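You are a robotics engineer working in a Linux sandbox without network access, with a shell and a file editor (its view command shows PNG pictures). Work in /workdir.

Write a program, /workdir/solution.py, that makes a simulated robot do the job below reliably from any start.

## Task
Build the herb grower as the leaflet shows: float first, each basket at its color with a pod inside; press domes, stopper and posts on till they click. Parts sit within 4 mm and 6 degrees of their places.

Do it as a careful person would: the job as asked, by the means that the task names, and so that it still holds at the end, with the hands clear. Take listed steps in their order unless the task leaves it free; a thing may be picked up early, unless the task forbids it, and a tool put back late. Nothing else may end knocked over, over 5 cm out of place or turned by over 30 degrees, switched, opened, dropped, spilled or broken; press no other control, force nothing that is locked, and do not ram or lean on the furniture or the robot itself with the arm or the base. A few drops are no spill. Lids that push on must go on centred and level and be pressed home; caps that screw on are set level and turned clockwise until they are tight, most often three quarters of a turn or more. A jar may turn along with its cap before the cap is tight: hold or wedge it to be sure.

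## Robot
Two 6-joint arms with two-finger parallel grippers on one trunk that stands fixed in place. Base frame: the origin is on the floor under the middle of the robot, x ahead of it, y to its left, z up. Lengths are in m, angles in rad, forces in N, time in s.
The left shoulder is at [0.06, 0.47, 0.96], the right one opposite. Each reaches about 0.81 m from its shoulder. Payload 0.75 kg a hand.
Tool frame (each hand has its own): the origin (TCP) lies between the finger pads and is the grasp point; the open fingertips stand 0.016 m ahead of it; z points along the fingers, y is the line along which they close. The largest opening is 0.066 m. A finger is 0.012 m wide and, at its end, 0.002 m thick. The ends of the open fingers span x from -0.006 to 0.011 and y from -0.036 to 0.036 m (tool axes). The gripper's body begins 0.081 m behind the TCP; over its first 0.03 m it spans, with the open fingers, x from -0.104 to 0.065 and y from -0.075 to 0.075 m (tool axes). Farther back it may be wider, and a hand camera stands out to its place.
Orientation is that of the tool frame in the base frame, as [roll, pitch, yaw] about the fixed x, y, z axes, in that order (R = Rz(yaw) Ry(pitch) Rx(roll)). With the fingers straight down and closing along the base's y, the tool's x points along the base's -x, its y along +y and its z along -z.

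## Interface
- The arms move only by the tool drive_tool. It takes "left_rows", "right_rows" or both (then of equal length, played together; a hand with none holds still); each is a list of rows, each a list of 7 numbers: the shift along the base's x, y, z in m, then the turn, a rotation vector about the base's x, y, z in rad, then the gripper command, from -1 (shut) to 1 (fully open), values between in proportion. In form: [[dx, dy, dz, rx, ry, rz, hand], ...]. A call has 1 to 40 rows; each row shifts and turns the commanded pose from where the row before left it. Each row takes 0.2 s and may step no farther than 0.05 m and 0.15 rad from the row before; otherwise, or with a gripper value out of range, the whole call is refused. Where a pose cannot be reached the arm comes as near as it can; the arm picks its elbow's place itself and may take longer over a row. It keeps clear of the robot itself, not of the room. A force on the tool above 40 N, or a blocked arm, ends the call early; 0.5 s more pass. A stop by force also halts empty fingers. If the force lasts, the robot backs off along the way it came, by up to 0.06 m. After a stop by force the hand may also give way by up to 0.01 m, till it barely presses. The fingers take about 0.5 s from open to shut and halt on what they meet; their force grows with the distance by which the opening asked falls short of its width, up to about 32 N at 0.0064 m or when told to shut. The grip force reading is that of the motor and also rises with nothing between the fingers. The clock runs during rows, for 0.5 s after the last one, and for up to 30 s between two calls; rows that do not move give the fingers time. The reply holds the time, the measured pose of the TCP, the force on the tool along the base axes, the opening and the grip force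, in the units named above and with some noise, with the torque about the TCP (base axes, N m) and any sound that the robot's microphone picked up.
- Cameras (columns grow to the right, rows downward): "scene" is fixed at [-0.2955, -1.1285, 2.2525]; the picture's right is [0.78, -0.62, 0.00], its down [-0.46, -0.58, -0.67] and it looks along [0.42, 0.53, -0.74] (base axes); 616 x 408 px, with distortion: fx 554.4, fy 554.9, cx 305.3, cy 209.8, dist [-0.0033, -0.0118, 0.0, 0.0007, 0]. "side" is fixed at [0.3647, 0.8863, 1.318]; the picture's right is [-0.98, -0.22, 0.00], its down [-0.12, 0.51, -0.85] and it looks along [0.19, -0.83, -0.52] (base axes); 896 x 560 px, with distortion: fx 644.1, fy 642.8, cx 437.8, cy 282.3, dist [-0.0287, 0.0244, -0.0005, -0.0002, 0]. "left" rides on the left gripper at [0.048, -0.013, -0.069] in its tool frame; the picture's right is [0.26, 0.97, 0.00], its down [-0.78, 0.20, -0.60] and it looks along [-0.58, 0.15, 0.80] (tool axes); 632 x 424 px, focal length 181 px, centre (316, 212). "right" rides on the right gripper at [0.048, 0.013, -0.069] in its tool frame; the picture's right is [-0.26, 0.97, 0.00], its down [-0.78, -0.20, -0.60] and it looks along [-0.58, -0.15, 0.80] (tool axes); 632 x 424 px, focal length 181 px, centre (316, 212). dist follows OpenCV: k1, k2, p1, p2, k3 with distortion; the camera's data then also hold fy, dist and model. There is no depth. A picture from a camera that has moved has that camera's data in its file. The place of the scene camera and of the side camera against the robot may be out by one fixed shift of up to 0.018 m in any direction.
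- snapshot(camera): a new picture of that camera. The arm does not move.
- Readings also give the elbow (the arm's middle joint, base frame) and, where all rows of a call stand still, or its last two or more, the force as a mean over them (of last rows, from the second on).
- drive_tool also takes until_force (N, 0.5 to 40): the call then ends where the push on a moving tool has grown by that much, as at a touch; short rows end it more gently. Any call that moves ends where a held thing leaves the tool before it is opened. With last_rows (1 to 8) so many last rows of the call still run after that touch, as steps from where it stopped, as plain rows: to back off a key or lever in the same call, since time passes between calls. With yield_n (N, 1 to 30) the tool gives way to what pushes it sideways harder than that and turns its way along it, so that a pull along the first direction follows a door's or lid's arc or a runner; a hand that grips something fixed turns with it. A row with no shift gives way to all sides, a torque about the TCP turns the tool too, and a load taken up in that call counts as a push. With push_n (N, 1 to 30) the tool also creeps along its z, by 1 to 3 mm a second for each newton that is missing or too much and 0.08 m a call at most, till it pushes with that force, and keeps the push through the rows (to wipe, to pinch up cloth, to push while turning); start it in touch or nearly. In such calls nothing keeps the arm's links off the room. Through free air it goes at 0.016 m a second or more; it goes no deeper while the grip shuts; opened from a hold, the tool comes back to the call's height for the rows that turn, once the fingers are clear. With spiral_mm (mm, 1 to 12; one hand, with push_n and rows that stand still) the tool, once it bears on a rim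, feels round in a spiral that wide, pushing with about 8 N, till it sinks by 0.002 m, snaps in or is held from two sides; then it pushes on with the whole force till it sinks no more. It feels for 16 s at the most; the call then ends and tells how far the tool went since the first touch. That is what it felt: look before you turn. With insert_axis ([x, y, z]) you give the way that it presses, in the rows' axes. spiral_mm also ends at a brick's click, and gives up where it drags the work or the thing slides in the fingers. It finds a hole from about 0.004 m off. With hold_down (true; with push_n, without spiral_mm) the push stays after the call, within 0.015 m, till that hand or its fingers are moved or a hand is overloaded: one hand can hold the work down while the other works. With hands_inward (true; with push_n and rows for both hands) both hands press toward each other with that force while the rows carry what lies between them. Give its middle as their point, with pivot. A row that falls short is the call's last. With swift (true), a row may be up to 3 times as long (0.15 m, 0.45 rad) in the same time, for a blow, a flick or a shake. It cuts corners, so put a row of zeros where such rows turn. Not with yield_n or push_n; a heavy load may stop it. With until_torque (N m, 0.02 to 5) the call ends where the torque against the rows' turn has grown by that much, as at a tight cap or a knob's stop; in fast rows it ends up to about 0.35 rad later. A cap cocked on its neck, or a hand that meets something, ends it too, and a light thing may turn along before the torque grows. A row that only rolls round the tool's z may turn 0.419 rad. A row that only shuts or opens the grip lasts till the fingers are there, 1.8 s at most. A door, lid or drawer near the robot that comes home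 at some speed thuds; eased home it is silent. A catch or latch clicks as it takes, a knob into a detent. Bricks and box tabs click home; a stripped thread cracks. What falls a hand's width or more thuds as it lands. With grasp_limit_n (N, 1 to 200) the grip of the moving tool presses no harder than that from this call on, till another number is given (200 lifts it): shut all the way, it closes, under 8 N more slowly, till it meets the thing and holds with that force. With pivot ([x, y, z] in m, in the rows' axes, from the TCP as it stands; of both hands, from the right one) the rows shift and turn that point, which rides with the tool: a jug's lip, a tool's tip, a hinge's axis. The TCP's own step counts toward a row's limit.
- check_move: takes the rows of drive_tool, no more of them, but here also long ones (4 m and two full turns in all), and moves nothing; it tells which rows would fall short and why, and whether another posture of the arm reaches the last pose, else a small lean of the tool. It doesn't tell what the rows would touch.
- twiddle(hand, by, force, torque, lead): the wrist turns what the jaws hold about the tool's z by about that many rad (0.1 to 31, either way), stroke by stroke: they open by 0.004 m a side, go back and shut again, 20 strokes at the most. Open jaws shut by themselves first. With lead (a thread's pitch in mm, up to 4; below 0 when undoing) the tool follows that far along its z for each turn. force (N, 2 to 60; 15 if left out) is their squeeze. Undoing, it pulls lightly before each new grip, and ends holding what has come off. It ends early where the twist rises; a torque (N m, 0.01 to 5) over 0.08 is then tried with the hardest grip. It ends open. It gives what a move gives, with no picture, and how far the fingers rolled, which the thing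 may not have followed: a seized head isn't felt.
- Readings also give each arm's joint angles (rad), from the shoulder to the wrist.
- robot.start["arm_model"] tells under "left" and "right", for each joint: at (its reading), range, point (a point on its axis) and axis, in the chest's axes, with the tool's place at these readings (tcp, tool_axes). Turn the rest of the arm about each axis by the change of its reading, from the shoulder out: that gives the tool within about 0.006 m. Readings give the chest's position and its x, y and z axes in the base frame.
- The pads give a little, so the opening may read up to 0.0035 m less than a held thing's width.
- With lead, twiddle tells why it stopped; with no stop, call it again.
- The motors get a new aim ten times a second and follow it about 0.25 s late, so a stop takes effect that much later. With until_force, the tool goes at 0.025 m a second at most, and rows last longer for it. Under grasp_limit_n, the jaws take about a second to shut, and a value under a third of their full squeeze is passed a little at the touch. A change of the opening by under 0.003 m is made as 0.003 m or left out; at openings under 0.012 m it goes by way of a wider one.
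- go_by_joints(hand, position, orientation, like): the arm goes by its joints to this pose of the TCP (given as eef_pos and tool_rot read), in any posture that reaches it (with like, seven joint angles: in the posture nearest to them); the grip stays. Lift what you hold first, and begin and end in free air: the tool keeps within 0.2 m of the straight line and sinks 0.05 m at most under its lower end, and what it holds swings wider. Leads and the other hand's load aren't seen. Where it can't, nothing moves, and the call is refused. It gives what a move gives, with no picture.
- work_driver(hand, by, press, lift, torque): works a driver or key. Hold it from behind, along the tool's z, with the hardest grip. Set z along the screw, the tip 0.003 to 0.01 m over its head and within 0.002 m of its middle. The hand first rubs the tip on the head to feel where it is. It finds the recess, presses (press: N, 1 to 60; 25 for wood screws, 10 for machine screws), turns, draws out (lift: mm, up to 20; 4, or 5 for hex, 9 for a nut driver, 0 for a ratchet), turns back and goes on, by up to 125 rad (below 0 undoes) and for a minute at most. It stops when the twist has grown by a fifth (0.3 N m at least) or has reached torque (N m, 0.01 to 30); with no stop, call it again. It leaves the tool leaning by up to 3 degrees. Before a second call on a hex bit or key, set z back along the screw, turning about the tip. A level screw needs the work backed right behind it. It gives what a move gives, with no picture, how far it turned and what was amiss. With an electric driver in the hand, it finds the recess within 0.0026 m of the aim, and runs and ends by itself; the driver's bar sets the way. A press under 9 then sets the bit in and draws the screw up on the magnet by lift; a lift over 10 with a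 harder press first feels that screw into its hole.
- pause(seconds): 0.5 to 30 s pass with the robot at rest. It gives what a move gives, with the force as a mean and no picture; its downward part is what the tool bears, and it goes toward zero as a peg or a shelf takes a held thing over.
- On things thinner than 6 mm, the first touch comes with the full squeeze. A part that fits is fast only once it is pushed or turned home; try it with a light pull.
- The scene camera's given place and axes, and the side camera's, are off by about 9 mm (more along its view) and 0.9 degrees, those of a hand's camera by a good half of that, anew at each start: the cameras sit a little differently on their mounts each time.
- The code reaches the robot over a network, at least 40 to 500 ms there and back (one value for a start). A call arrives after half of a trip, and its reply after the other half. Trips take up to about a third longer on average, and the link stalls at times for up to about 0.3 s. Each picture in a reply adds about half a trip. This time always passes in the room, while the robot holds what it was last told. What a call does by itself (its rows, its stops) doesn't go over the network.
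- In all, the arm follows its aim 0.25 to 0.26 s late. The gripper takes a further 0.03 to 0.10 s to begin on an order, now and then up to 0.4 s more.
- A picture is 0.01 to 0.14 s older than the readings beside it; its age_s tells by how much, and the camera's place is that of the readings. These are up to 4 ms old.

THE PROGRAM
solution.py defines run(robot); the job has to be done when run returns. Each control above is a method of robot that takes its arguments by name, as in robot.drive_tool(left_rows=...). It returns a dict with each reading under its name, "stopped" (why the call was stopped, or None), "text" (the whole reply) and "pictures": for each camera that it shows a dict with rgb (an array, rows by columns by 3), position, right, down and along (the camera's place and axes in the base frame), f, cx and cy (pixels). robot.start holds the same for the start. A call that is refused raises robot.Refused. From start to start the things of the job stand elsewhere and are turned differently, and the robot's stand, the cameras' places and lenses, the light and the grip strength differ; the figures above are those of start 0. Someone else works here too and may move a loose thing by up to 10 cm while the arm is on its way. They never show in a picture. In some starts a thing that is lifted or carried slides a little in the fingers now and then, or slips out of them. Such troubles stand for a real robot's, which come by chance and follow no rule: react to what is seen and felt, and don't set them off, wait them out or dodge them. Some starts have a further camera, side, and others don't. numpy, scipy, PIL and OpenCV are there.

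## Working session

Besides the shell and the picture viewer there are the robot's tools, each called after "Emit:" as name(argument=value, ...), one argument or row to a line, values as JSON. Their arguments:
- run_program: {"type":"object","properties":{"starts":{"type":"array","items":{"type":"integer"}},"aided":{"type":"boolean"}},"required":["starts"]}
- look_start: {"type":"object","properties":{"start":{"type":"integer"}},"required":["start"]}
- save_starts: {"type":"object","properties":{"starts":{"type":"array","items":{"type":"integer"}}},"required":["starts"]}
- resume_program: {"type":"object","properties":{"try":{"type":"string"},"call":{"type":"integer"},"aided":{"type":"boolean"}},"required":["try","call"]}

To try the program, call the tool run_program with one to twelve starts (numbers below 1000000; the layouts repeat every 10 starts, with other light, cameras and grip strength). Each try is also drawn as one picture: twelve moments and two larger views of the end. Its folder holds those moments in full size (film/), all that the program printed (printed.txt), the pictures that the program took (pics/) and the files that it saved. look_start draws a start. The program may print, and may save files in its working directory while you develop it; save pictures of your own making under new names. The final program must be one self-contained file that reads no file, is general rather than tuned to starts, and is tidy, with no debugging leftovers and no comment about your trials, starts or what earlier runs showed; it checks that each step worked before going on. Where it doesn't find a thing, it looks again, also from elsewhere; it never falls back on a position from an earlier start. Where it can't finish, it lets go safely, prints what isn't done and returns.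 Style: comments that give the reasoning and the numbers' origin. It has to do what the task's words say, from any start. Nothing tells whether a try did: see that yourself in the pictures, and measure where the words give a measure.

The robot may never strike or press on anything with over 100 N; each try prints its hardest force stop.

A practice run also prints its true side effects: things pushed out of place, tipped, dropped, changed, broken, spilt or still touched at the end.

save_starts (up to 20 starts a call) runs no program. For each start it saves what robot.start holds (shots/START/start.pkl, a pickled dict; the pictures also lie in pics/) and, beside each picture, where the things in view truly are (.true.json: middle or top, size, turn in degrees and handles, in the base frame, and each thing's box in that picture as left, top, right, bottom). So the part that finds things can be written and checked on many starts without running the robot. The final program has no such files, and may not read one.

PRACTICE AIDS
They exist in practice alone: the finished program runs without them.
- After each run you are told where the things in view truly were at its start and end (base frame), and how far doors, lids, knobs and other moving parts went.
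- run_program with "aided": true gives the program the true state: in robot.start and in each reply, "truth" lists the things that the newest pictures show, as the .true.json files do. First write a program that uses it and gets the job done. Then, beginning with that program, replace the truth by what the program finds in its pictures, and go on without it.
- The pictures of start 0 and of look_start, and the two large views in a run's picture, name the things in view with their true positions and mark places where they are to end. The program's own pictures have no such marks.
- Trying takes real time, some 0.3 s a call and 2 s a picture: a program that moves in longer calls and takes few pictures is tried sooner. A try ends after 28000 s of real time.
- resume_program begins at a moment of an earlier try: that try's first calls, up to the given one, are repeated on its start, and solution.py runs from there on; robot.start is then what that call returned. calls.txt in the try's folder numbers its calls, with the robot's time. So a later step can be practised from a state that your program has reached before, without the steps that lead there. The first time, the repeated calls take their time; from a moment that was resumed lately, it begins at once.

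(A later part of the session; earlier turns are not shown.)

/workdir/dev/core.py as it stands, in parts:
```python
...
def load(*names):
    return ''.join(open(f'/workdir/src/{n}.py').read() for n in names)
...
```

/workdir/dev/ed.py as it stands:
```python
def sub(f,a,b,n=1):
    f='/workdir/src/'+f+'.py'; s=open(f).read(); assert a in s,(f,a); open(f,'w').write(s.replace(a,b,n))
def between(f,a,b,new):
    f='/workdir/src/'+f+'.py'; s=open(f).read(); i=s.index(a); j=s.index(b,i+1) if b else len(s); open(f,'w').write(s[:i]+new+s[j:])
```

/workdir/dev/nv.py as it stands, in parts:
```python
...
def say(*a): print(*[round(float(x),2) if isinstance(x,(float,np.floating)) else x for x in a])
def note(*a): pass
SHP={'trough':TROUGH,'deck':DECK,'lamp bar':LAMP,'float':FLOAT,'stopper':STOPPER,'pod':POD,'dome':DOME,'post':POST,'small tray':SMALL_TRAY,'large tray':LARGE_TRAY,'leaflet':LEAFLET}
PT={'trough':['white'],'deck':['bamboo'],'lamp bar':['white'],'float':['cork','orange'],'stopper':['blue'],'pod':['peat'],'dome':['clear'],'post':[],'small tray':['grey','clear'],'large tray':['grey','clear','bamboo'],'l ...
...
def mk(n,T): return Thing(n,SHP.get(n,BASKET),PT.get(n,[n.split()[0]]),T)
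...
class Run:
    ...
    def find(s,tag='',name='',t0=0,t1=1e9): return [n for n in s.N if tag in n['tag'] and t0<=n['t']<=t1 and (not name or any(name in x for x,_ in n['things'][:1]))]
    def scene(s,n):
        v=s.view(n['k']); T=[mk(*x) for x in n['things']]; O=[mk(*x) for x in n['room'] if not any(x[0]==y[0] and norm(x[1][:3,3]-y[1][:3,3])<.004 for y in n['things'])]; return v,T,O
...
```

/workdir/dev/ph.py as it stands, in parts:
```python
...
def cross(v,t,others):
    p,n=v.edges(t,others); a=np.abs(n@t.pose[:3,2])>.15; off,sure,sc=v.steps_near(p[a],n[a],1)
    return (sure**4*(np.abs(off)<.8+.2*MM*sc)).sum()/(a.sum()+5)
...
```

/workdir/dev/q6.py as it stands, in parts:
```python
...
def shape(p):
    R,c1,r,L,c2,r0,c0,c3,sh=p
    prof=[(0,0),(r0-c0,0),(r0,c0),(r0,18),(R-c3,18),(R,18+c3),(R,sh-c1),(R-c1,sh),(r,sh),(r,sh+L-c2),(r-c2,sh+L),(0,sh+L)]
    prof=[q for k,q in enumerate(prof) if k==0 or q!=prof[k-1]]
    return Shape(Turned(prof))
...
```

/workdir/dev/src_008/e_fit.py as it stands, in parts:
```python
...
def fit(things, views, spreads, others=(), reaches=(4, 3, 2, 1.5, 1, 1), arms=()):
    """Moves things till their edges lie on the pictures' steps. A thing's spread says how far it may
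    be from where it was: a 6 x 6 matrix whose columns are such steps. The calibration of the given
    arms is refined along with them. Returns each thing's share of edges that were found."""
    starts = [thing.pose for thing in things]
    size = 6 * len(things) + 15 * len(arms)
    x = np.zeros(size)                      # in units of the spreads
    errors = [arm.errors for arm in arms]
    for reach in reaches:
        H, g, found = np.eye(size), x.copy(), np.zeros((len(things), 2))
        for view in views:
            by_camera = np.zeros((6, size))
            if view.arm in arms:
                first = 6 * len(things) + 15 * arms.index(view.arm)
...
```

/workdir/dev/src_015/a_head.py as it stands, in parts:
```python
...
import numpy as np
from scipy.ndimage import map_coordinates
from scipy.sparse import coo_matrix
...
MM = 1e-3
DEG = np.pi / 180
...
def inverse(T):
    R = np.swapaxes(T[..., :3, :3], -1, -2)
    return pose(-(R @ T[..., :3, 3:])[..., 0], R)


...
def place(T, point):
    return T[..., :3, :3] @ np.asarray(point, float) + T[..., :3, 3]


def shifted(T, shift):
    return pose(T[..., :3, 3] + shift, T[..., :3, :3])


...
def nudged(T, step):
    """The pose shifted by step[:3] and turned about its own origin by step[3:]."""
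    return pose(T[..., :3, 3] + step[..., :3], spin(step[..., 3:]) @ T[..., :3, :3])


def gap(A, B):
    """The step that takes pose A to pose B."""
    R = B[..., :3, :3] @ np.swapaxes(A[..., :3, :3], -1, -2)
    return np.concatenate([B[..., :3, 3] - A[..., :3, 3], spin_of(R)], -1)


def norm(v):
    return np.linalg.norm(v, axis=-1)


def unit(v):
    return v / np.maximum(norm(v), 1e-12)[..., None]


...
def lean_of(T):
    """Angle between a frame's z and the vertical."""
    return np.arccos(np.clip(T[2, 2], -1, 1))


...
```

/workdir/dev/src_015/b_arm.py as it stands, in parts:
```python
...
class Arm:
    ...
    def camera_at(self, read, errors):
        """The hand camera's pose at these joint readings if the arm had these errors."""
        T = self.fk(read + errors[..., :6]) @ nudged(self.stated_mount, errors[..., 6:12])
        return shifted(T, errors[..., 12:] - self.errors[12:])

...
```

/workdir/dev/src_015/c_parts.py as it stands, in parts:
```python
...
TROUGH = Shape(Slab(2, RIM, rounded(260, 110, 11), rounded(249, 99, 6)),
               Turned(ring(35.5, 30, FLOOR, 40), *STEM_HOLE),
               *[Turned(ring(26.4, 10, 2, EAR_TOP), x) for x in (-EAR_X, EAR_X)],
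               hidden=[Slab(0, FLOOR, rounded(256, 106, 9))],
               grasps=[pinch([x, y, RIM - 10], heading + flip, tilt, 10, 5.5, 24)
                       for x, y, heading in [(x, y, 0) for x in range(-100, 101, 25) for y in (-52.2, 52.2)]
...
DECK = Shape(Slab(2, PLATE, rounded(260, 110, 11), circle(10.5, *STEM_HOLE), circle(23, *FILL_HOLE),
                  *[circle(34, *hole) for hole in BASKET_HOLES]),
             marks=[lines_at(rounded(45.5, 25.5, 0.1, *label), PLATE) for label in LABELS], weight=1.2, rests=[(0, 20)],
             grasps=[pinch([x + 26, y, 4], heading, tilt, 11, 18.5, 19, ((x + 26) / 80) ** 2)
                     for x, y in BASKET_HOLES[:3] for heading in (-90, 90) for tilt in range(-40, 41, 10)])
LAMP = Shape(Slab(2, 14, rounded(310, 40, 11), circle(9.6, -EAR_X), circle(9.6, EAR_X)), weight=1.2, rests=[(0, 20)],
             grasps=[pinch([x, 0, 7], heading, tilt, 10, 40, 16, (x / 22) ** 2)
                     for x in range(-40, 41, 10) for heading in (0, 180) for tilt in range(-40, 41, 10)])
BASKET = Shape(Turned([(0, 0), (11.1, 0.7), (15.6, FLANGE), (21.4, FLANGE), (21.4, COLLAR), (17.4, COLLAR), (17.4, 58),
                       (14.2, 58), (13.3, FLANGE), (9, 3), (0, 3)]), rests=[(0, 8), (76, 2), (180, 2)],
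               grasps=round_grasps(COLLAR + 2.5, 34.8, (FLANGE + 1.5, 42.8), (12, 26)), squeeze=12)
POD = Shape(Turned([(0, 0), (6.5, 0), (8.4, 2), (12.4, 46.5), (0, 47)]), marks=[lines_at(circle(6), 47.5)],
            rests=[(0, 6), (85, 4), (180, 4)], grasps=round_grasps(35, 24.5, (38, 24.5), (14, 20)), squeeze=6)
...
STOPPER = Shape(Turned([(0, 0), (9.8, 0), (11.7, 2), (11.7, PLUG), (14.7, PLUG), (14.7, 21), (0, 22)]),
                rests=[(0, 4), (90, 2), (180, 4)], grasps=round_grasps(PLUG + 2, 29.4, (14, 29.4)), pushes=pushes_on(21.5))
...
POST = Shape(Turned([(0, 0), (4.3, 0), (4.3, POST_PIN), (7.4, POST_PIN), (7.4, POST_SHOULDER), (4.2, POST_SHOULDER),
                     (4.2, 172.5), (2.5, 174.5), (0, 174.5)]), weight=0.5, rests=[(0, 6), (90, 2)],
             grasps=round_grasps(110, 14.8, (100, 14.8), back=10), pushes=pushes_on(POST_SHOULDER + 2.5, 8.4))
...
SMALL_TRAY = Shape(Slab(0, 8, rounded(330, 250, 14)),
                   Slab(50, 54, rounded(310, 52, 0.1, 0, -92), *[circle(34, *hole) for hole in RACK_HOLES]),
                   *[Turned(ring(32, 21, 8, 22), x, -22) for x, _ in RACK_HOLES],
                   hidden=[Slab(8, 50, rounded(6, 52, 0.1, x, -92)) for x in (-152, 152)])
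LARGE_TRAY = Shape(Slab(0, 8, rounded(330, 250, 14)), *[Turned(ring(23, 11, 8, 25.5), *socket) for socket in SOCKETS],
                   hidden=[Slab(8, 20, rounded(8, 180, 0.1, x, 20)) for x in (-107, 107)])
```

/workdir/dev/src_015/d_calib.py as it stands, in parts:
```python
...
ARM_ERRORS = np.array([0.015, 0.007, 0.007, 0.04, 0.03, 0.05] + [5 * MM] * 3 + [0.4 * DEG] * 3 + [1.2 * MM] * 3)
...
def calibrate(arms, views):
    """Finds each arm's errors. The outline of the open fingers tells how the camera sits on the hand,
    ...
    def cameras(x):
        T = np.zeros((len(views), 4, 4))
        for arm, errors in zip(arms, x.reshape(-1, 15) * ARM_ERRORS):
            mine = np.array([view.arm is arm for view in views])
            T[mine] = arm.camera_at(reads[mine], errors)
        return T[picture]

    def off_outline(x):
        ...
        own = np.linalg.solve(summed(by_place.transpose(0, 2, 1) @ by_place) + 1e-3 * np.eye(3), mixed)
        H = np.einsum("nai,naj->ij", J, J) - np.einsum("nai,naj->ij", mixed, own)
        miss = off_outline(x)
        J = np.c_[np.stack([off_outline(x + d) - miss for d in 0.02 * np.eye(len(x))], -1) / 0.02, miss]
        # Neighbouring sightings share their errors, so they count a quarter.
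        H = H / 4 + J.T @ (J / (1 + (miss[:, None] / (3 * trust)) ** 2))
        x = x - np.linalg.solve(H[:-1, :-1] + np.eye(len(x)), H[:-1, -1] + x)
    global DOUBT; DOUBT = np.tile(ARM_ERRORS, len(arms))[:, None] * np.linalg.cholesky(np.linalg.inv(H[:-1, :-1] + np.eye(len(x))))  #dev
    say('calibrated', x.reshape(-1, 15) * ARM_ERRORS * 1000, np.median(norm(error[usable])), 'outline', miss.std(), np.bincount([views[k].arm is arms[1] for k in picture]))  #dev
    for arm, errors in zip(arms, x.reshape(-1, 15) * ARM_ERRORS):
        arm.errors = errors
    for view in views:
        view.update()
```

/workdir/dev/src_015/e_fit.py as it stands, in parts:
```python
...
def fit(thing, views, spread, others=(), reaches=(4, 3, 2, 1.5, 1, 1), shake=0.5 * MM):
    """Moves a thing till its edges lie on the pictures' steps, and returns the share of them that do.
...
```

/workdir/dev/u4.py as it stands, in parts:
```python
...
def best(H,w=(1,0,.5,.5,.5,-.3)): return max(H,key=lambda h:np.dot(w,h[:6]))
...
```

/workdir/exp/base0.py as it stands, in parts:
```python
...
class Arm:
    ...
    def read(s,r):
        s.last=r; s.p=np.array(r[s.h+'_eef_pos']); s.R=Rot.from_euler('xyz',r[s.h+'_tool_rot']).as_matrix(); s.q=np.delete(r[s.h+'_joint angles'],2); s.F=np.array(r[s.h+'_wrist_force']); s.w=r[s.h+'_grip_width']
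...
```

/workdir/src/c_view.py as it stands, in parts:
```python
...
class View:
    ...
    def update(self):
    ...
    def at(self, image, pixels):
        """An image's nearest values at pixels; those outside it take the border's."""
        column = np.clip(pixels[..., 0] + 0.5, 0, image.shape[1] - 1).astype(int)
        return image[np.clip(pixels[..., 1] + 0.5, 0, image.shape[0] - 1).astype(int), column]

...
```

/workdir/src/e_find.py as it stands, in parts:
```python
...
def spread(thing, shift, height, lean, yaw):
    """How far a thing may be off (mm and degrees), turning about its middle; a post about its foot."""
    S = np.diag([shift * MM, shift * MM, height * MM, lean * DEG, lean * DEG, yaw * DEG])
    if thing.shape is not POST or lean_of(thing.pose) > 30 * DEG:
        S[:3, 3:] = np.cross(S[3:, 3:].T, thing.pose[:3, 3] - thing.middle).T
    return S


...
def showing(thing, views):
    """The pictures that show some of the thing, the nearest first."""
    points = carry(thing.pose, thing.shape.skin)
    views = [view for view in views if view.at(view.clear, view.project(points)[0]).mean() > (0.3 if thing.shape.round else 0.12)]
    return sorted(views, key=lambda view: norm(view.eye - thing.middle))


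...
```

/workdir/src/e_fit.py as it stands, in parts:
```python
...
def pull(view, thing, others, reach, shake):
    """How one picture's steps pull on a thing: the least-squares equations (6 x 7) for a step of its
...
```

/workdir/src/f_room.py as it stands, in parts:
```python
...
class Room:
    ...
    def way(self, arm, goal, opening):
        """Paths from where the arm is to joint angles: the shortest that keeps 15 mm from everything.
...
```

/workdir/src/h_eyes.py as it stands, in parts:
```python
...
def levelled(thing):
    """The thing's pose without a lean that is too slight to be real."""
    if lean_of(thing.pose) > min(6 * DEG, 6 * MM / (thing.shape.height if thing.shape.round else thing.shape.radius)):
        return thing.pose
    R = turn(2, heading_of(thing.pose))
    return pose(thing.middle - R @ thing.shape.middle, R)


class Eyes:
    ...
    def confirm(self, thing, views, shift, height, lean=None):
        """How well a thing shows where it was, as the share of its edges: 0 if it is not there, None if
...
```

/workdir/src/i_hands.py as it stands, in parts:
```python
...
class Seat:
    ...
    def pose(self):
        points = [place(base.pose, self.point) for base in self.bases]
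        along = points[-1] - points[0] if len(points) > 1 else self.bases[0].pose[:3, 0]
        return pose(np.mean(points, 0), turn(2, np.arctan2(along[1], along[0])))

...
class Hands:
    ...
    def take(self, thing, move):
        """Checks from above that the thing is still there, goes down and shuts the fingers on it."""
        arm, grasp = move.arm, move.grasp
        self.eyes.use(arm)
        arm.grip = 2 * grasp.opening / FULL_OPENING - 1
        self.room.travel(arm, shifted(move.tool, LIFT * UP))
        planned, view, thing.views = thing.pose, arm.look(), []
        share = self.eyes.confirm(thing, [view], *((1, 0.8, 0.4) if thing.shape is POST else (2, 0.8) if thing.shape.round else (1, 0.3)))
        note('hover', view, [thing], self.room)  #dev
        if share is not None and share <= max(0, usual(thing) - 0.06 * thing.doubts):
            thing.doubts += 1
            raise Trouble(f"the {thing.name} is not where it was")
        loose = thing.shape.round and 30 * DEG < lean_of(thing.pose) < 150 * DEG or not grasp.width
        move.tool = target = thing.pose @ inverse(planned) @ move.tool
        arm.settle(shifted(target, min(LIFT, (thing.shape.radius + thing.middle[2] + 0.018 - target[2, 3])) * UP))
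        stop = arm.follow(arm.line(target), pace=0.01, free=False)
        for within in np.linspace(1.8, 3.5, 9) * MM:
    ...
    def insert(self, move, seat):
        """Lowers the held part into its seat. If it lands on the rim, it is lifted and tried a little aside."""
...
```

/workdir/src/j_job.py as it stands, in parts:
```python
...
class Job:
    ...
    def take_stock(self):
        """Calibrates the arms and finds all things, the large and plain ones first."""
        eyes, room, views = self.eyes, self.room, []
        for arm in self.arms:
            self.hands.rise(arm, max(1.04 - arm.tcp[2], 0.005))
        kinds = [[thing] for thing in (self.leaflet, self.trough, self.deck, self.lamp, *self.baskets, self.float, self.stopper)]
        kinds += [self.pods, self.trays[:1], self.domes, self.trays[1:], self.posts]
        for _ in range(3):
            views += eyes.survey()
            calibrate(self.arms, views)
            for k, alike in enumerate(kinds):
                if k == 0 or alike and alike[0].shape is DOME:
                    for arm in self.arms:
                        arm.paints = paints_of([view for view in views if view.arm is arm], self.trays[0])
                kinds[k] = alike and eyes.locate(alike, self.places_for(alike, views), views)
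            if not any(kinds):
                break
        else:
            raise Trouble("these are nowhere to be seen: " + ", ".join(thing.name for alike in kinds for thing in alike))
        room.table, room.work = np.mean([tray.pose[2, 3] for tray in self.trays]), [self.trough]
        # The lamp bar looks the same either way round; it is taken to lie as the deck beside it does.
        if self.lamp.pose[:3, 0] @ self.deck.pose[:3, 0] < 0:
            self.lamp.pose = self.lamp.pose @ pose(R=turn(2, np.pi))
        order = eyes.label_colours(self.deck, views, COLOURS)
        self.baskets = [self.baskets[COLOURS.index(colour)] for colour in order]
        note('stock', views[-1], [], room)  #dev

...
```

```bash
cd /workdir && python - <<'E'
import sys; sys.path.insert(0,'dev')
from ed import *
sub('d_calib','''    for arm, errors in zip(arms, x.reshape(-1, 15) * ARM_ERRORS):
        arm.errors = errors
    for view in views:
        view.update()
''','''    correct(arms, views, x)
    return H[:-1, :-1] + np.eye(len(x))


def correct(arms, views, x):
    for arm, errors in zip(arms, x.reshape(-1, 15) * ARM_ERRORS):
        arm.errors = errors
    for view in views:
        view.update()


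def recalibrate(arms, views, things, others, firmness, lean=2, shake=0.5 * MM):
    """Pictures from opposite sides have few corners in common, but the edges of the large things tie
    them together. Firmness is the matrix of the equations that the first calibration ended with."""
    first = np.concatenate([arm.errors / ARM_ERRORS for arm in arms])
    starts, spreads = [thing.pose for thing in things], [spread(thing, 8, 8, lean, 2) for thing in things]
    prior = block_diag(firmness, np.eye(6 * len(things)))
    x = np.zeros(len(prior))
    for reach in (3, 2, 1.5, 1, 1):
        H, g = prior.copy(), prior @ x
        for k, thing in enumerate(things):
            for view in showing(thing, views):
                # To move the camera one way is to move the thing the other way.
                cameras = view.arm.camera_at(view.read, view.arm.errors + 0.01 * np.diag(ARM_ERRORS))
                S = np.zeros((6, len(x)))
                S[:, 15 * arms.index(view.arm) + np.arange(15)] = -gap(thing.pose, cameras @ inverse(view.camera) @ thing.pose).T / 0.01
                S[:, len(first) + 6 * k + np.arange(6)] = spreads[k]
                A = pull(view, thing, others, reach, shake)[0]
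                H, g = H + S.T @ A[:, :6] @ S, g - S.T @ A[:, 6]
        x -= np.linalg.solve(H, g)
        correct(arms, views, first + x[:len(first)])
        for thing, start, S, step in zip(things, starts, spreads, x[len(first):].reshape(-1, 6)):
            thing.pose = nudged(start, S @ step)
''')
sub('a_head','from scipy.ndimage','from scipy.linalg import block_diag\nfrom scipy.ndimage')
E
cat > dev/w1.py <<'E'
# recalibration test: held-out single-view fits against the truth
from nv import *
import glob
exec(open('/workdir/src/d_calib.py').read().replace("    say('calibrated'","    0 and say('calibrated'"))
def held_out(r,S):
    st=dict(); rows=[]
    first={}
    for n in r.N:
        if n['tag'] in('inspect','hover') and n['things'] and n['things'][0][0] in('deck','lamp bar','green basket','red basket','purple basket','stopper','trough'):
            nm=n['things'][0][0]; T0=[T for x,T in S['room'] if x==nm][0]
            if norm(n['things'][0][1][:3,3]-T0[:3,3])<.006 and lean_of(T0)<.05 and lean_of(n['things'][0][1])<.05: first.setdefault(nm,[]).append(n)
    return {k:v[:5] for k,v in first.items()}
def evaluate(r,H):
    out={}
    for nm,N in H.items():
        o=[]
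        for n in N:
            v,T,O=r.scene(n); v.update(); t=T[0]
            e=fit(t,[v],spread(t,5,4,2 if not t.shape.round else .01,2),O,(5,4,3,2,1.5,1,1),shake=1e-5)
            o.append(np.r_[t.middle,e,v.arm.side])
        out[nm]=np.array(o)
    return out
res={}
for d in sorted(glob.glob('/workdir/runs/01[256]_start*'))[int(sys.argv[1])::2]:
    try: r=Run(d); S=r.find('stock')[0]
    except Exception as e: continue
    arms=list(r.arms.values()); V=[r.view(k) for k in range(S['k']+1)]; H=held_out(r,S)
    F=calibrate(arms,V); E0=[a.errors.copy() for a in arms]; x0=np.concatenate(E0)/np.tile(ARM_ERRORS,2)
    out={'base':(evaluate(r,H),E0)}
    for name,kw,kinds in(('free',dict(lean=2),0),('level',dict(lean=.05),0),('all',dict(lean=.05),1)):
        correct(arms,V,x0); O=[mk(*x) for x in S['room']]
        T=[t for t in O if (t.shape in(TROUGH,DECK,LAMP,SMALL_TRAY,LARGE_TRAY) or kinds and t.shape in(BASKET,POD,STOPPER)) and lean_of(t.pose)<.001]
        t0=time.time(); recalibrate(arms,V,T,O,F,**kw); out[name]=(evaluate(r,H),[a.errors.copy() for a in arms],[(t.name,t.pose) for t in T],time.time()-t0)
    out['truth']=r.L[0][2].get('truth'); res[d[-12:]]=out; print(d[-12:],flush=True)
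    pickle.dump(res,open(f'/tmp/rc{sys.argv[1]}.pkl','wb'))
E
cd dev; (OMP_NUM_THREADS=1 python w1.py 0 > /tmp/w0.txt 2>&1 &) ; OMP_NUM_THREADS=1 timeout 560 python w1.py 1 2>&1 | tail -3; tail -3 /tmp/w0.txt
```

```text
016_start207
016_start209
016_start212
016_start206
016_start208
016_start210
```

```bash
cd /workdir/dev; cat > w2.py <<'E'
import pickle,numpy as np
np.set_printoptions(precision=2,suppress=True,linewidth=200)
R={}; [R.update(pickle.load(open(f'/tmp/rc{k}.pkl','rb'))) for k in(0,1)]
TN={'trough':'stoneware trough','deck':'planting deck'}
names=[n for n in next(iter(R.values())) if n!='truth']
tot={n:[] for n in names}; ab={n:[] for n in names}
for d,o in sorted(R.items()):
    s=d
    for n in names:
        dev=[];A=[]
        for nm,x in o[n][0].items():
            good=(x[:,3]>.7)&(o['base'][0][nm][:,3]>.7)
            for side in(1,-1):
                y=x[good&(x[:,4]==side),:3]*1000
                if len(y)>1: dev+=list((y-y.mean(0))*np.sqrt(len(y)/(len(y)-1)))
            tr=[t for t in o['truth'] or [] if t['name']==TN.get(nm,nm.replace(' basket',' seed basket'))]
            if tr and good.any(): A.append(x[good,:3].mean(0)*1000-np.array(tr[0]['centre'])*1000-[0,0,4*(nm=='deck')])
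        dev=np.array(dev).reshape(-1,3); tot[n]+=list(dev); A=np.array(A).reshape(-1,3); ab[n]+=list(A)
        s+=f'  {n} {np.sqrt((dev**2).mean(0))} {np.sqrt((A**2).sum(1).mean()):.1f}'
    print(s)
for n in names: t=np.array(tot[n]); print(n,np.sqrt((t**2).mean(0)),np.percentile(abs(t),97,axis=0),'abs',np.mean(ab[n],0),np.std(ab[n],0))
print(np.mean([o['all'][3] for o in R.values()]),np.mean([o['level'][3] for o in R.values()]))
E
python w2.py 2>/dev/null
```

```text
/012_start64  base [0.67 0.5  1.52] 8.2  free [0.8  0.56 1.5 ] 8.7  level [0.83 0.65 1.77] 8.3  all [0.86 0.69 1.58] 8.2
/012_start65  base [1.44 1.02 1.  ] 2.8  free [1.38 0.93 1.02] 2.6  level [1.11 0.41 0.78] 2.5  all [1.25 0.79 0.93] 2.4
/012_start66  base [0.34 0.34 1.08] 8.8  free [0.41 0.39 1.15] 8.5  level [0.39 0.38 1.11] 8.4  all [0.39 0.39 1.09] 8.5
/012_start67  base [0.94 1.65 1.7 ] 4.2  free [0.85 1.48 1.62] 4.1  level [0.98 1.51 1.75] 4.0  all [0.99 1.54 1.81] 4.0
/012_start68  base [0.76 0.52 1.36] 1.7  free [0.81 0.48 1.46] 1.9  level [1.17 1.58 1.42] 2.1  all [1.03 1.21 1.39] 2.0
/012_start69  base [1.15 0.49 1.01] 5.8  free [0.1  0.55 0.91] 5.4  level [0.1 0.5 1. ] 5.2  all [0.04 0.43 0.88] 5.2
/012_start70  base [0.65 0.52 0.5 ] 5.3  free [0.56 0.4  0.61] 5.6  level [0.64 0.45 0.63] 5.2  all [0.63 0.43 0.64] 5.3
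/012_start71  base [0.69 0.76 0.8 ] 3.9  free [0.65 0.7  0.77] 4.1  level [0.9  0.78 0.84] 2.9  all [0.93 0.7  0.85] 3.2
/012_start72  base [0.69 0.26 0.83] 4.9  free [0.67 0.23 0.83] 4.9  level [0.67 0.23 0.83] 4.7  all [0.67 0.23 0.82] 4.9
/012_start73  base [0.67 0.8  2.03] 3.0  free [0.49 0.95 1.51] 4.1  level [0.68 1.08 1.78] 3.6  all [0.65 1.1  1.96] 3.1
/012_start74  base [1.57 1.19 1.76] 8.7  free [1.53 1.02 1.66] 9.1  level [1.41 0.92 2.3 ] 8.5  all [1.37 0.82 2.12] 8.4
/012_start75  base [1.17 0.31 1.31] 2.7  free [1.18 0.44 1.34] 2.8  level [1.08 0.39 1.29] 2.6  all [1.08 0.37 1.31] 2.4
/015_start86  base [1.15 0.5  1.45] 9.0  free [1.2  0.51 1.45] 8.7  level [1.19 0.46 1.36] 8.6  all [1.16 0.47 1.27] 8.6
/015_start87  base [0.97 1.38 1.5 ] 2.6  free [1.48 0.46 1.14] 3.4  level [1.34 0.3  1.15] 3.3  all [1.25 0.25 1.14] 3.1
/015_start88  base [0.48 1.24 1.55] 2.6  free [0.5  1.55 1.11] 2.3  level [0.39 1.64 1.74] 2.2  all [0.39 1.58 1.88] 2.3
/015_start89  base [1.03 0.76 0.8 ] 6.2  free [1.   0.27 0.75] 5.0  level [0.89 0.27 1.01] 4.9  all [1.06 0.18 0.88] 4.9
/015_start90  base [0.4  0.39 0.47] 5.2  free [0.3  0.96 1.22] 5.7  level [0.27 0.37 0.71] 5.4  all [0.25 0.35 0.87] 5.5
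/015_start91  base [0.69 0.31 0.88] 4.6  free [0.62 0.33 0.91] 4.7  level [0.67 0.7  0.93] 4.1  all [0.68 0.6  0.99] 4.3
/015_start92  base [0.48 1.34 1.14] 5.1  free [0.5  1.51 1.4 ] 4.8  level [0.59 1.63 1.49] 4.8  all [0.57 1.64 1.45] 4.9
/015_start93  base [0.63 0.71 1.35] 4.1  free [0.75 0.8  1.2 ] 4.9  level [0.51 0.67 1.31] 4.0  all [0.47 0.63 1.35] 3.7
/015_start95  base [0.85 1.   1.58] 2.9  free [0.84 0.54 1.02] 2.9  level [0.82 1.07 1.67] 2.8  all [0.82 0.41 1.12] 2.4
015_start114  base [0.65 0.7  1.61] 8.7  free [0.58 0.7  1.65] 8.9  level [0.92 0.93 1.53] 8.6  all [0.82 0.85 1.51] 8.6
015_start124  base [0.46 0.58 1.37] 8.7  free [3.63 0.85 1.8 ] 8.5  level [0.72 0.9  1.77] 8.7  all [0.57 0.68 1.69] 8.6
015_start134  base [0.57 0.59 1.75] 8.7  free [0.58 0.7  1.59] 9.0  level [0.91 1.09 1.77] 8.7  all [0.91 1.04 1.82] 8.6
016_start200  base [1.05 1.94 1.84] 5.1  free [0.78 2.14 1.94] 5.5  level [0.98 1.95 1.78] 4.6  all [0.87 2.07 1.95] 4.6
016_start201  base [0.37 0.19 0.85] 4.2  free [0.45 0.06 0.88] 4.9  level [0.27 0.13 0.92] 3.2  all [0.3  0.08 1.  ] 3.3
016_start202  base [1.07 0.58 1.24] 5.5  free [1.44 0.49 1.5 ] 5.0  level [1.41 0.57 1.32] 4.7  all [0.53 0.54 1.48] 4.6
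016_start203  base [1.94 1.62 1.68] 5.9  free [1.48 1.12 1.64] 7.3  level [2.17 1.11 1.57] 5.6  all [1.83 1.6  1.84] 5.4
016_start204  base [0.71 0.37 2.12] 11.4  free [0.55 0.45 1.98] 12.1  level [0.83 0.71 2.06] 11.4  all [0.84 0.72 2.09] 11.2
016_start205  base [1.07 1.94 1.75] 3.6  free [1.26 2.45 1.52] 2.9  level [1.25 2.78 1.88] 3.0  all [1.21 2.61 1.73] 2.7
016_start206  base [0.3  0.83 0.86] 9.9  free [0.32 0.67 0.9 ] 10.0  level [0.19 0.58 0.75] 9.8  all [0.18 0.57 0.83] 10.2
016_start207  base [0.04 2.21 1.14] 3.1  free [0.23 0.64 0.92] 4.1  level [0.29 0.65 1.  ] 3.7  all [0.33 0.26 1.08] 3.8
016_start208  base [0.68 1.79 4.08] 2.6  free [0.66 0.82 2.57] 1.9  level [0.82 2.01 4.05] 2.6  all [0.82 2.02 4.1 ] 2.6
016_start209  base [0.94 1.13 0.87] 6.1  free [nan nan nan] 7.0  level [1.28 1.12 0.53] 6.2  all [1.33 1.14 0.67] 6.1
016_start210  base [2.56 0.41 0.86] 5.0  free [2.11 0.37 0.83] 4.9  level [1.41 0.85 1.36] 4.4  all [1.76 0.84 1.12] 4.3
016_start212  base [0.7  0.16 1.42] 5.0  free [1.08 0.35 2.13] 4.4  level [1.07 0.26 2.08] 4.2  all [1.1  0.23 2.06] 4.4
base [0.94 0.96 1.47] [2.72 2.52 3.58] abs [ 2.45 -0.02  0.33] [4.61 2.03 1.83]
free [1.16 0.94 1.36] [2.81 2.47 3.29] abs [ 2.59 -0.4   0.42] [4.48 2.13 2.13]
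level [0.92 1.05 1.54] [2.4  2.7  3.78] abs [ 2.51 -0.31  0.21] [4.42 2.07 1.52]
all [0.89 1.02 1.54] [2.3  2.64 3.76] abs [ 2.48 -0.19  0.18] [4.42 2.05 1.55]
3.304585576057434 2.103407985634274
```

```bash
cd /workdir/dev; sed -i 's/for nm,x in o\[n\]\[0\].items():/for nm,x in [(a,b) for a,b in o[n][0].items() if a in sys.argv[1:]]:/; s/^import pickle/import sys,pickle/' w2.py; python w2.py deck 2>/dev/null | cut -c1-150 | awk 'NR>12'; python w2.py trough 2>/dev/null | tail -5;  python w2.py 'green basket' 'red basket' 'purple basket' stopper 2>/dev/null | tail -5
```

```text
/015_start86  base [0.13 0.03 0.02] 10.8  free [0.07 0.07 0.  ] 10.5  level [0.06 0.   0.08] 10.4  all [0.08 0.04 0.08] 10.8
/015_start87  base [0.01 0.01 0.27] 2.1  free [0.05 0.01 0.56] 2.9  level [0.04 0.04 0.46] 2.6  all [0.01 0.03 0.43] 2.5
/015_start88  base [0.4  2.35 2.39] 3.5  free [0.48 3.08 0.96] 2.6  level [0.53 3.29 2.8 ] 2.5  all [0.51 3.14 3.2 ] 2.7
/015_start89  base [0.98 0.8  1.1 ] 8.2  free [nan nan nan] nan  level [nan nan nan] nan  all [nan nan nan] nan
/015_start90  base [0.02 0.15 0.34] 3.6  free [0.07 0.11 0.12] 4.2  level [0.1  0.21 0.47] 3.4  all [0.06 0.18 0.45] 3.4
/015_start91  base [0.11 0.24 0.22] 6.0  free [0.01 0.15 0.17] 6.0  level [0.04 0.19 0.3 ] 4.3  all [0.08 0.23 0.57] 4.8
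/015_start92  base [0.72 2.18 1.9 ] 5.3  free [0.82 2.7  2.23] 4.1  level [0.96 2.92 2.45] 4.1  all [0.95 2.92 2.33] 4.2
/015_start93  base [0.39 0.62 2.9 ] 5.9  free [0.21 0.78 2.29] 6.9  level [0.42 0.77 2.98] 5.3  all [0.38 0.69 2.98] 5.1
/015_start95  base [0.37 2.   2.69] 3.4  free [0.03 0.17 0.15] 3.5  level [0.33 1.92 2.49] 4.1  all [0.11 0.2  0.02] 3.1
015_start114  base [0.35 0.43 2.59] 12.7  free [0.37 0.54 2.5 ] 13.0  level [nan nan nan] 13.0  all [nan nan nan] 12.9
015_start124  base [0.18 0.16 0.86] 12.0  free [0.24 0.55 1.51] 13.1  level [0.39 0.68 2.21] 12.3  all [0.35 0.64 2.15] 12.1
015_start134  base [0.24 0.02 0.54] 12.0  free [0.31 0.03 0.34] 12.5  level [nan nan nan] 12.4  all [nan nan nan] 12.1
016_start200  base [0.39 3.12 2.99] 4.8  free [0.21 3.46 3.12] 5.7  level [0.12 3.03 2.73] 4.5  all [0.16 3.33 3.06] 4.6
016_start201  base [0.38 0.03 0.96] 4.3  free [0.36 0.03 0.76] 5.3  level [0.33 0.16 1.06] 2.6  all [0.29 0.11 1.01] 3.0
016_start202  base [0.23 0.16 2.02] 5.5  free [0.23 0.14 2.63] 4.2  level [0.12 0.08 2.15] 4.0  all [0.06 0.03 2.22] 4.2
016_start203  base [0.76 2.09 2.63] 4.5  free [nan nan nan] 6.7  level [nan nan nan] 3.6  all [0.47 2.38 2.43] 3.9
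016_start204  base [nan nan nan] 12.1  free [nan nan nan] 13.1  level [nan nan nan] 12.4  all [nan nan nan] 12.1
016_start205  base [1.23 2.87 2.33] 4.1  free [1.11 3.36 2.01] 2.4  level [1.42 4.27 2.81] 3.1  all [1.23 3.71 2.36] 2.9
016_start206  base [nan nan nan] 11.3  free [nan nan nan] 11.2  level [nan nan nan] 11.0  all [nan nan nan] 11.4
016_start207  base [0.04 2.21 1.14] 2.9  free [0.23 0.64 0.92] 4.1  level [0.29 0.65 1.  ] 3.7  all [0.33 0.26 1.08] 3.8
016_start208  base [0.75 2.7  5.68] 2.8  free [0.01 0.59 1.64] 1.3  level [0.7  3.06 5.63] 3.0  all [0.75 3.08 5.69] 3.0
016_start209  base [0.94 1.13 0.87] 7.1  free [nan nan nan] 8.8  level [1.28 1.12 0.53] 7.8  all [1.33 1.14 0.67] 7.6
016_start210  base [0.03 0.07 1.09] 4.7  free [0.01 0.16 1.02] 4.8  level [nan nan nan] 3.5  all [nan nan nan] 3.6
016_start212  base [nan nan nan] 5.7  free [nan nan nan] 4.3  level [nan nan nan] 4.1  all [nan nan nan] 4.3
base [0.84 1.63 2.28] [1.89 4.01 5.26] abs [3.05 0.93 0.69] [5.74 2.21 2.13]
free [0.78 1.73 1.81] [1.74 4.5  3.51] abs [3.09 0.33 0.87] [5.87 2.23 2.71]
level [0.82 1.95 2.54] [1.89 4.41 4.95] abs [2.92 0.32 0.53] [5.8  2.14 1.65]
all [0.81 1.92 2.52] [1.96 4.44 5.4 ] abs [2.72 0.49 0.55] [5.83 2.19 1.69]
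3.304585576057434 2.103407985634274
base [0.54 0.66 2.01] [1.12 1.2  3.62] abs [ 2.77 -0.04 -0.6 ] [4.66 2.21 1.94]
free [0.56 0.74 2.02] [1.34 1.89 3.6 ] abs [ 2.88 -0.7  -0.32] [4.41 2.35 2.44]
level [0.48 0.65 2.02] [1.18 1.68 3.69] abs [ 2.78 -0.6  -0.85] [4.28 2.34 1.32]
all [0.48 0.66 2.05] [1.22 1.75 3.7 ] abs [ 2.71 -0.41 -0.85] [4.27 2.31 1.44]
3.304585576057434 2.103407985634274
base [0.46 0.75 0.85] [1.07 1.81 2.2 ] abs [ 1.41 -0.57  0.72] [3.42 1.71 1.35]
free [0.41 0.55 0.85] [0.92 1.37 2.2 ] abs [ 1.71 -0.6   0.69] [3.35 1.9  1.47]
level [0.54 0.74 0.91] [1.48 1.86 1.9 ] abs [ 1.66 -0.4   0.69] [3.27 1.88 1.31]
all [0.48 0.66 0.85] [1.26 1.6  1.72] abs [ 1.81 -0.37  0.62] [3.31 1.83 1.3 ]
3.304585576057434 2.103407985634274
```

```bash
cd /workdir/dev; cat > w3.py <<'E'
from nv import *
R={}; [R.update(pickle.load(open(f'/tmp/rc{k}.pkl','rb'))) for k in(0,1)]
out={}
for d,o in sorted(R.items())[int(sys.argv[1])::2]:
    r=Run(d.strip('/')); S=r.find('stock')[0]; arms=list(r.arms.values()); first={}
    for n in r.N:
        if n['tag'] in('inspect','hover') and n['things'] and n['things'][0][0] in('deck','lamp bar','trough'):
            nm=n['things'][0][0]; T0=[T for x,T in S['room'] if x==nm][0]
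            if norm(n['things'][0][1][:3,3]-T0[:3,3])<.006: first.setdefault(nm,[]).append(n)
    out[d]={k:{} for k in o if k!='truth'}
    for nm,N in first.items():
        rel=[]
        for n in N[:6]:
            v,T,O=r.scene(n)
            for a,e in zip(arms,o['base'][1]): a.errors=e
            v.update(); best=(0,None); sight=unit(T[0].middle-v.eye)
            for dz in(0,-3,3,-6,6):
                t=T[0].at(shifted(T[0].pose,dz*MM*sight)); e=fit(t,[v],spread(t,4,4,2,2),O,(3,2,1.5,1,1),shake=1e-5)
                if e>best[0]: best=(e,t.pose)
            if best[0]>(.8 if nm=='deck' else .7): rel.append((v,inverse(v.camera)@best[1],T[0].shape))
        for k in out[d]:
            for a,e in zip(arms,o[k][1]): a.errors=e
            out[d][k][nm]=np.array([np.r_[place(v.arm.camera_at(v.read,v.arm.errors)@T,s.middle),1,v.arm.side] for v,T,s in rel]).reshape(-1,5)
    out[d]={k:(x,0,0,0) for k,x in out[d].items()}; out[d]['truth']=o['truth']
pickle.dump(out,open(f'/tmp/rd{sys.argv[1]}.pkl','wb'))
E
(OMP_NUM_THREADS=1 python w3.py 0 > /tmp/w0.txt 2>&1 &) ; OMP_NUM_THREADS=1 timeout 560 python w3.py 1 2>&1 | tail -3; sleep 15; cat /tmp/w0.txt; sed 's#/tmp/rc#/tmp/rd#' w2.py > w4.py; python w4.py deck 2>/dev/null | cut -c1-130;  python w4.py trough 2>/dev/null | tail -5; python w4.py 'lamp bar' 2>/dev/null | tail -5
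```

```text
/012_start64  base [0.26 0.73 1.28] 11.5  free [0.32 0.5  1.11] 12.3  level [0.33 0.38 1.13] 11.8  all [0.31 0.47 1.12] 11.7
/012_start65  base [0.09 0.5  1.59] 3.1  free [0.12 0.53 1.58] 3.1  level [0.18 0.58 1.57] 3.2  all [0.07 0.58 1.54] 2.8
/012_start66  base [0.36 1.02 1.77] 11.2  free [0.33 1.23 1.79] 10.9  level [0.31 1.23 1.8 ] 10.9  all [0.35 1.22 1.79] 11.2
/012_start67  base [0.51 0.56 0.1 ] 2.9  free [0.36 0.52 0.05] 3.0  level [0.29 0.48 0.14] 2.5  all [0.26 0.48 0.12] 2.5
/012_start68  base [0.63 1.6  1.5 ] 2.6  free [0.56 1.67 1.48] 3.0  level [0.56 1.62 1.5 ] 2.5  all [0.55 1.67 1.5 ] 2.7
/012_start69  base [nan nan nan] 7.1  free [nan nan nan] 7.3  level [nan nan nan] 7.2  all [nan nan nan] 7.0
/012_start70  base [0.11 0.45 0.39] 3.9  free [0.08 0.52 0.38] 4.3  level [0.12 0.42 0.37] 3.5  all [0.09 0.39 0.36] 3.5
/012_start71  base [0.14 0.05 0.98] 3.0  free [0.1  0.12 0.97] 3.9  level [0.1  0.23 0.95] 1.2  all [0.11 0.23 0.94] 1.6
/012_start72  base [1.31 0.74 0.65] 5.5  free [1.3  0.86 0.66] 5.1  level [1.3  0.8  0.67] 4.9  all [1.3  0.82 0.67] 5.0
/012_start73  base [0.68 0.64 0.63] 2.9  free [0.48 1.14 0.38] 3.8  level [0.44 1.18 0.36] 3.7  all [0.5  1.09 0.37] 2.9
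/012_start74  base [2.03 1.38 1.95] 14.8  free [1.94 1.67 1.94] 15.7  level [1.99 1.6  1.98] 15.0  all [1.97 1.62 1.99] 14.9
/012_start75  base [0.03 0.39 1.08] 3.0  free [0.08 0.4  1.07] 3.6  level [0.19 0.42 0.98] 3.4  all [0.16 0.4  0.98] 3.0
/015_start86  base [0.11 0.17 0.46] 10.8  free [0.05 0.12 0.41] 10.5  level [0.04 0.16 0.39] 10.4  all [0.06 0.12 0.4 ] 10.7
/015_start87  base [0.31 0.37 0.23] 2.2  free [0.37 0.41 0.27] 3.2  level [0.34 0.36 0.28] 2.9  all [0.33 0.37 0.25] 2.7
/015_start88  base [0.51 2.55 0.16] 3.5  free [0.5  2.53 0.16] 3.8  level [0.52 2.54 0.18] 4.0  all [0.52 2.53 0.2 ] 4.3
/015_start89  base [1.01 0.46 1.01] 8.7  free [0.99 0.51 1.  ] 8.3  level [0.99 0.51 1.01] 8.3  all [0.97 0.49 1.04] 8.1
/015_start90  base [0.09 0.17 0.05] 3.6  free [0.   0.13 0.04] 4.0  level [0.   0.2  0.04] 3.7  all [0.03 0.21 0.04] 3.6
/015_start91  base [0.28 0.04 0.59] 5.5  free [0.17 0.07 0.47] 5.4  level [0.2  0.18 0.69] 3.3  all [0.16 0.17 0.65] 3.7
/015_start92  base [0.27 0.55 0.61] 4.7  free [0.31 0.76 0.57] 3.5  level [0.37 0.7  0.58] 3.4  all [0.38 0.75 0.58] 3.6
/015_start93  base [0.21 0.89 0.75] 4.4  free [0.27 1.04 0.96] 5.7  level [0.19 1.17 1.03] 4.1  all [0.23 0.99 1.07] 3.6
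/015_start95  base [0.21 0.04 0.28] 3.6  free [0.27 0.   0.27] 3.8  level [0.37 0.08 0.28] 3.4  all [0.32 0.06 0.29] 3.0
015_start114  base [0.54 0.48 1.57] 12.3  free [0.49 0.71 1.52] 12.6  level [0.47 0.6  1.53] 11.9  all [0.43 0.62 1.53] 11.8
015_start124  base [0.25 0.26 1.03] 12.0  free [0.3  0.58 0.96] 13.1  level [0.34 0.41 1.  ] 12.3  all [0.31 0.4  1.01] 12.1
015_start134  base [0.21 0.76 0.3 ] 11.5  free [0.09 0.69 0.3 ] 12.1  level [0.19 0.72 0.33] 11.7  all [0.17 0.73 0.33] 11.5
016_start200  base [0.37 0.48 0.63] 3.6  free [0.23 0.51 0.59] 4.3  level [0.25 0.4  0.69] 3.9  all [0.25 0.41 0.71] 3.7
016_start201  base [0.32 0.32 0.14] 3.5  free [0.29 0.25 0.16] 4.6  level [0.3  0.26 0.13] 1.5  all [0.25 0.27 0.13] 1.9
016_start202  base [0.37 0.48 0.45] 5.7  free [0.41 0.43 0.34] 4.2  level [0.34 0.37 0.43] 4.1  all [0.3  0.39 0.47] 4.3
016_start203  base [0.54 1.86 2.03] 4.1  free [0.43 2.2  1.85] 4.3  level [0.37 2.24 1.88] 4.1  all [0.42 2.19 1.85] 3.4
016_start204  base [0.83 0.7  2.35] 11.9  free [0.68 1.1  2.21] 13.2  level [0.65 0.96 2.3 ] 12.3  all [0.61 1.   2.29] 12.1
016_start205  base [0.67 0.7  0.52] 2.7  free [0.56 0.87 0.52] 2.9  level [0.58 0.88 0.55] 2.5  all [0.56 0.88 0.51] 2.2
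016_start206  base [0.26 0.04 0.15] 11.1  free [0.22 0.03 0.11] 11.0  level [0.14 0.04 0.13] 10.9  all [0.13 0.01 0.1 ] 11.3
016_start207  base [0.39 1.63 0.28] 2.3  free [0.41 0.57 0.24] 3.7  level [0.43 0.59 0.24] 3.3  all [0.45 0.49 0.26] 3.4
016_start208  base [0.17 1.47 0.78] 1.0  free [0.1  0.74 0.82] 1.3  level [0.1  0.71 0.81] 1.1  all [0.06 0.69 0.83] 1.1
016_start209  base [1.3  0.96 0.46] 8.0  free [1.2  0.78 0.5 ] 8.3  level [1.21 0.8  0.52] 8.2  all [1.19 0.8  0.51] 8.0
016_start210  base [0.11 0.34 0.63] 4.3  free [0.1  0.24 0.62] 4.4  level [0.08 0.22 0.62] 3.5  all [0.08 0.24 0.62] 3.4
016_start212  base [0.13 1.66 2.78] 6.6  free [0.2  1.83 2.67] 5.3  level [0.16 1.82 2.66] 5.1  all [0.2 1.8 2.7] 5.2
base [0.69 1.03 1.04] [1.71 2.72 2.68] abs [3.17 0.89 0.46] [5.74 1.94 1.83]
free [0.65 1.02 1.  ] [1.49 2.8  2.49] abs [3.26 0.06 0.8 ] [5.83 2.26 2.16]
level [0.66 1.01 1.02] [1.52 2.75 2.52] abs [3.17 0.04 0.32] [5.74 2.16 1.05]
all [0.65 1.   1.02] [1.51 2.77 2.5 ] abs [2.98 0.27 0.28] [5.77 2.16 1.16]
0.0 0.0
base [0.82 0.92 1.56] [2.   2.52 2.78] abs [ 2.65  0.17 -0.52] [4.64 1.97 1.87]
free [0.76 0.88 1.51] [1.93 2.46 2.82] abs [ 2.62 -0.57 -0.21] [4.41 2.33 2.31]
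level [0.77 0.91 1.55] [1.98 2.55 2.93] abs [ 2.56 -0.47 -0.76] [4.34 2.32 1.14]
all [0.78 0.89 1.55] [1.98 2.49 2.95] abs [ 2.51 -0.31 -0.78] [4.33 2.26 1.21]
0.0 0.0
base [1.84 2.15 1.6 ] [3.58 5.16 3.24] abs [3.05 0.89 1.07] [5.83 2.05 1.91]
free [1.88 2.25 1.47] [3.54 5.27 2.98] abs [3.06 0.14 1.19] [5.78 2.17 2.38]
level [1.88 2.23 1.47] [3.59 5.24 3.05] abs [2.97 0.18 0.75] [5.68 2.12 1.22]
all [1.88 2.23 1.48] [3.55 5.25 3.03] abs [2.8  0.4  0.73] [5.7  2.12 1.28]
0.0 0.0
```

```bash
cd /workdir && python - <<'E'
import sys; sys.path.insert(0,'dev')
from ed import *
sub('d_calib','def recalibrate(arms, views, things, others, firmness, lean=2, shake=0.5 * MM):\n    """Pictures from opposite sides have few corners in common, but the edges of the large things tie\n    them together. Firmness is the matrix of the equations that the first calibration ended with."""',
'def recalibrate(arms, views, things, firmness):\n    """Pictures from opposite sides have few corners in common, but the things\' edges tie them together,\n    and the flat ones show what is level. Firmness is the matrix of the first calibration\'s equations."""')
sub('d_calib','starts, spreads = [thing.pose for thing in things], [spread(thing, 8, 8, lean, 2) for thing in things]',
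'''starts = [thing.pose for thing in things]
    spreads = [spread(thing, 8, 8, 2 if thing.shape.round or lean_of(thing.pose) else 0.05, 2) for thing in things]''')
sub('d_calib','A = pull(view, thing, others, reach, shake)[0]','A = pull(view, thing, things, reach, 0.5 * MM)[0]')
sub('j_job','            calibrate(self.arms, views)\n','            firmness = calibrate(self.arms, views)\n')
sub('j_job','        room.table, room.work = np.mean(','''        recalibrate(self.arms, views, [thing for thing in room.things if thing is not self.leaflet], firmness)
        say('recalibrated', np.array([arm.errors for arm in self.arms]) * 1000)  #dev
        for thing in room.things:
            thing.pose = levelled(thing)
        room.table, room.work = np.mean(''')
sub('i_hands','''        share = self.eyes.confirm(thing, [view], *((1, 0.8, 0.4) if thing.shape is POST else (2, 0.8) if thing.shape.round else (1, 0.3)))
''','''        # Each time this picture disagrees with the earlier ones, they count for less.
        margins = (1, 0.8, 0.4) if thing.shape is POST else (2, 0.8) if thing.shape.round else (1, 0.3)
        share = self.eyes.confirm(thing, [view], *np.multiply(margins, min(1 + thing.doubts, 4 / margins[0])))
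''')
E
cd dev; python - <<'E'
s=open('w1.py').read()
i=s.index("    for name,kw,kinds"); j=s.index("    out['truth']")
s=s[:i]+'''    correct(arms,V,x0); O=[mk(*x) for x in S['room'] if x[0]!='leaflet']; P=[t.at(t.pose) for t in O]
    t0=time.time(); recalibrate(arms,V,O,F); out['all']=out['level']=({},[a.errors.copy() for a in arms],0,time.time()-t0)
    print(d[-12:],round(time.time()-t0),max((round(norm(t.middle-p.middle)*1000,1),t.name) for t,p in zip(O,P)),max((round(norm(np.cross(t.pose[:3,2],p.pose[:3,2]))/DEG,1),t.name) for t,p in zip(O,P)))
'''+s[j:].replace("print(d[-12:],flush=True)","")
s=s.replace("(evaluate(r,H),E0)","({},E0)")
open('w1.py','w').write(s)
E
(OMP_NUM_THREADS=1 python w1.py 0 > /tmp/w0.txt 2>&1 &) ; OMP_NUM_THREADS=1 timeout 560 python w1.py 1 2>&1 | tail -20
```

```text
/012_start65 5 (np.float64(1.9), 'yellow basket') (np.float64(3.1), 'pod')
/012_start67 4 (np.float64(1.8), 'dome') (np.float64(1.6), 'dome')
/012_start69 4 (np.float64(4.4), 'post') (np.float64(2.4), 'pod')
/012_start71 4 (np.float64(2.9), 'green basket') (np.float64(4.3), 'dome')
/012_start73 4 (np.float64(1.6), 'pod') (np.float64(3.5), 'pod')
/012_start75 4 (np.float64(2.5), 'yellow basket') (np.float64(4.2), 'stopper')
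015_start124 4 (np.float64(3.1), 'yellow basket') (np.float64(4.5), 'dome')
/015_start86 4 (np.float64(2.8), 'dome') (np.float64(3.5), 'pod')
/015_start88 4 (np.float64(1.5), 'pod') (np.float64(2.7), 'dome')
/015_start90 4 (np.float64(3.1), 'yellow basket') (np.float64(6.3), 'dome')
/015_start92 5 (np.float64(4.9), 'yellow basket') (np.float64(3.7), 'dome')
/015_start95 4 (np.float64(2.4), 'yellow basket') (np.float64(2.4), 'pod')
016_start201 5 (np.float64(4.8), 'yellow basket') (np.float64(3.2), 'pod')
016_start203 5 (np.float64(1.7), 'yellow basket') (np.float64(3.4), 'dome')
016_start205 5 (np.float64(3.3), 'pod') (np.float64(3.0), 'dome')
016_start207 4 (np.float64(3.7), 'purple basket') (np.float64(3.0), 'dome')
016_start209 5 (np.float64(4.2), 'post') (np.float64(5.3), 'yellow basket')
016_start212 5 (np.float64(4.7), 'yellow basket') (np.float64(3.9), 'pod')
```

```bash
cd /workdir/dev; sleep 20; (OMP_NUM_THREADS=1 python w3.py 0 > /tmp/w0.txt 2>&1 &) ; OMP_NUM_THREADS=1 timeout 560 python w3.py 1 2>&1 | tail -3; sleep 15; cat /tmp/w0.txt; python w4.py deck 2>/dev/null | cut -c1-130 | tail -10;  python w4.py trough 2>/dev/null | tail -4
```

```text
016_start206  base [0.26 0.04 0.15] 11.1  all [0.14 0.02 0.11] 11.2  level [0.14 0.02 0.11] 11.2
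016_start207  base [0.39 1.63 0.28] 2.3  all [0.42 0.49 0.25] 3.1  level [0.42 0.49 0.25] 3.1
016_start208  base [0.17 1.47 0.78] 1.0  all [0.09 0.63 0.83] 0.8  level [0.09 0.63 0.83] 0.8
016_start209  base [1.3  0.96 0.46] 8.0  all [1.15 0.79 0.46] 7.9  level [1.15 0.79 0.46] 7.9
016_start210  base [0.11 0.34 0.63] 4.3  all [0.08 0.26 0.62] 3.4  level [0.08 0.26 0.62] 3.4
016_start212  base [0.13 1.66 2.78] 6.6  all [0.22 1.79 2.73] 5.4  level [0.22 1.79 2.73] 5.4
base [0.69 1.03 1.04] [1.71 2.72 2.68] abs [3.17 0.89 0.46] [5.74 1.94 1.83]
all [0.64 1.01 1.02] [1.47 2.76 2.49] abs [2.98 0.29 0.22] [5.69 2.09 1.34]
level [0.64 1.01 1.02] [1.47 2.76 2.49] abs [2.98 0.29 0.22] [5.69 2.09 1.34]
0.0 0.0
base [0.82 0.92 1.56] [2.   2.52 2.78] abs [ 2.65  0.17 -0.52] [4.64 1.97 1.87]
all [0.77 0.88 1.55] [1.96 2.44 2.9 ] abs [ 2.52 -0.33 -0.83] [4.33 2.16 1.41]
level [0.77 0.88 1.55] [1.96 2.44 2.9 ] abs [ 2.52 -0.33 -0.83] [4.33 2.16 1.41]
0.0 0.0
```

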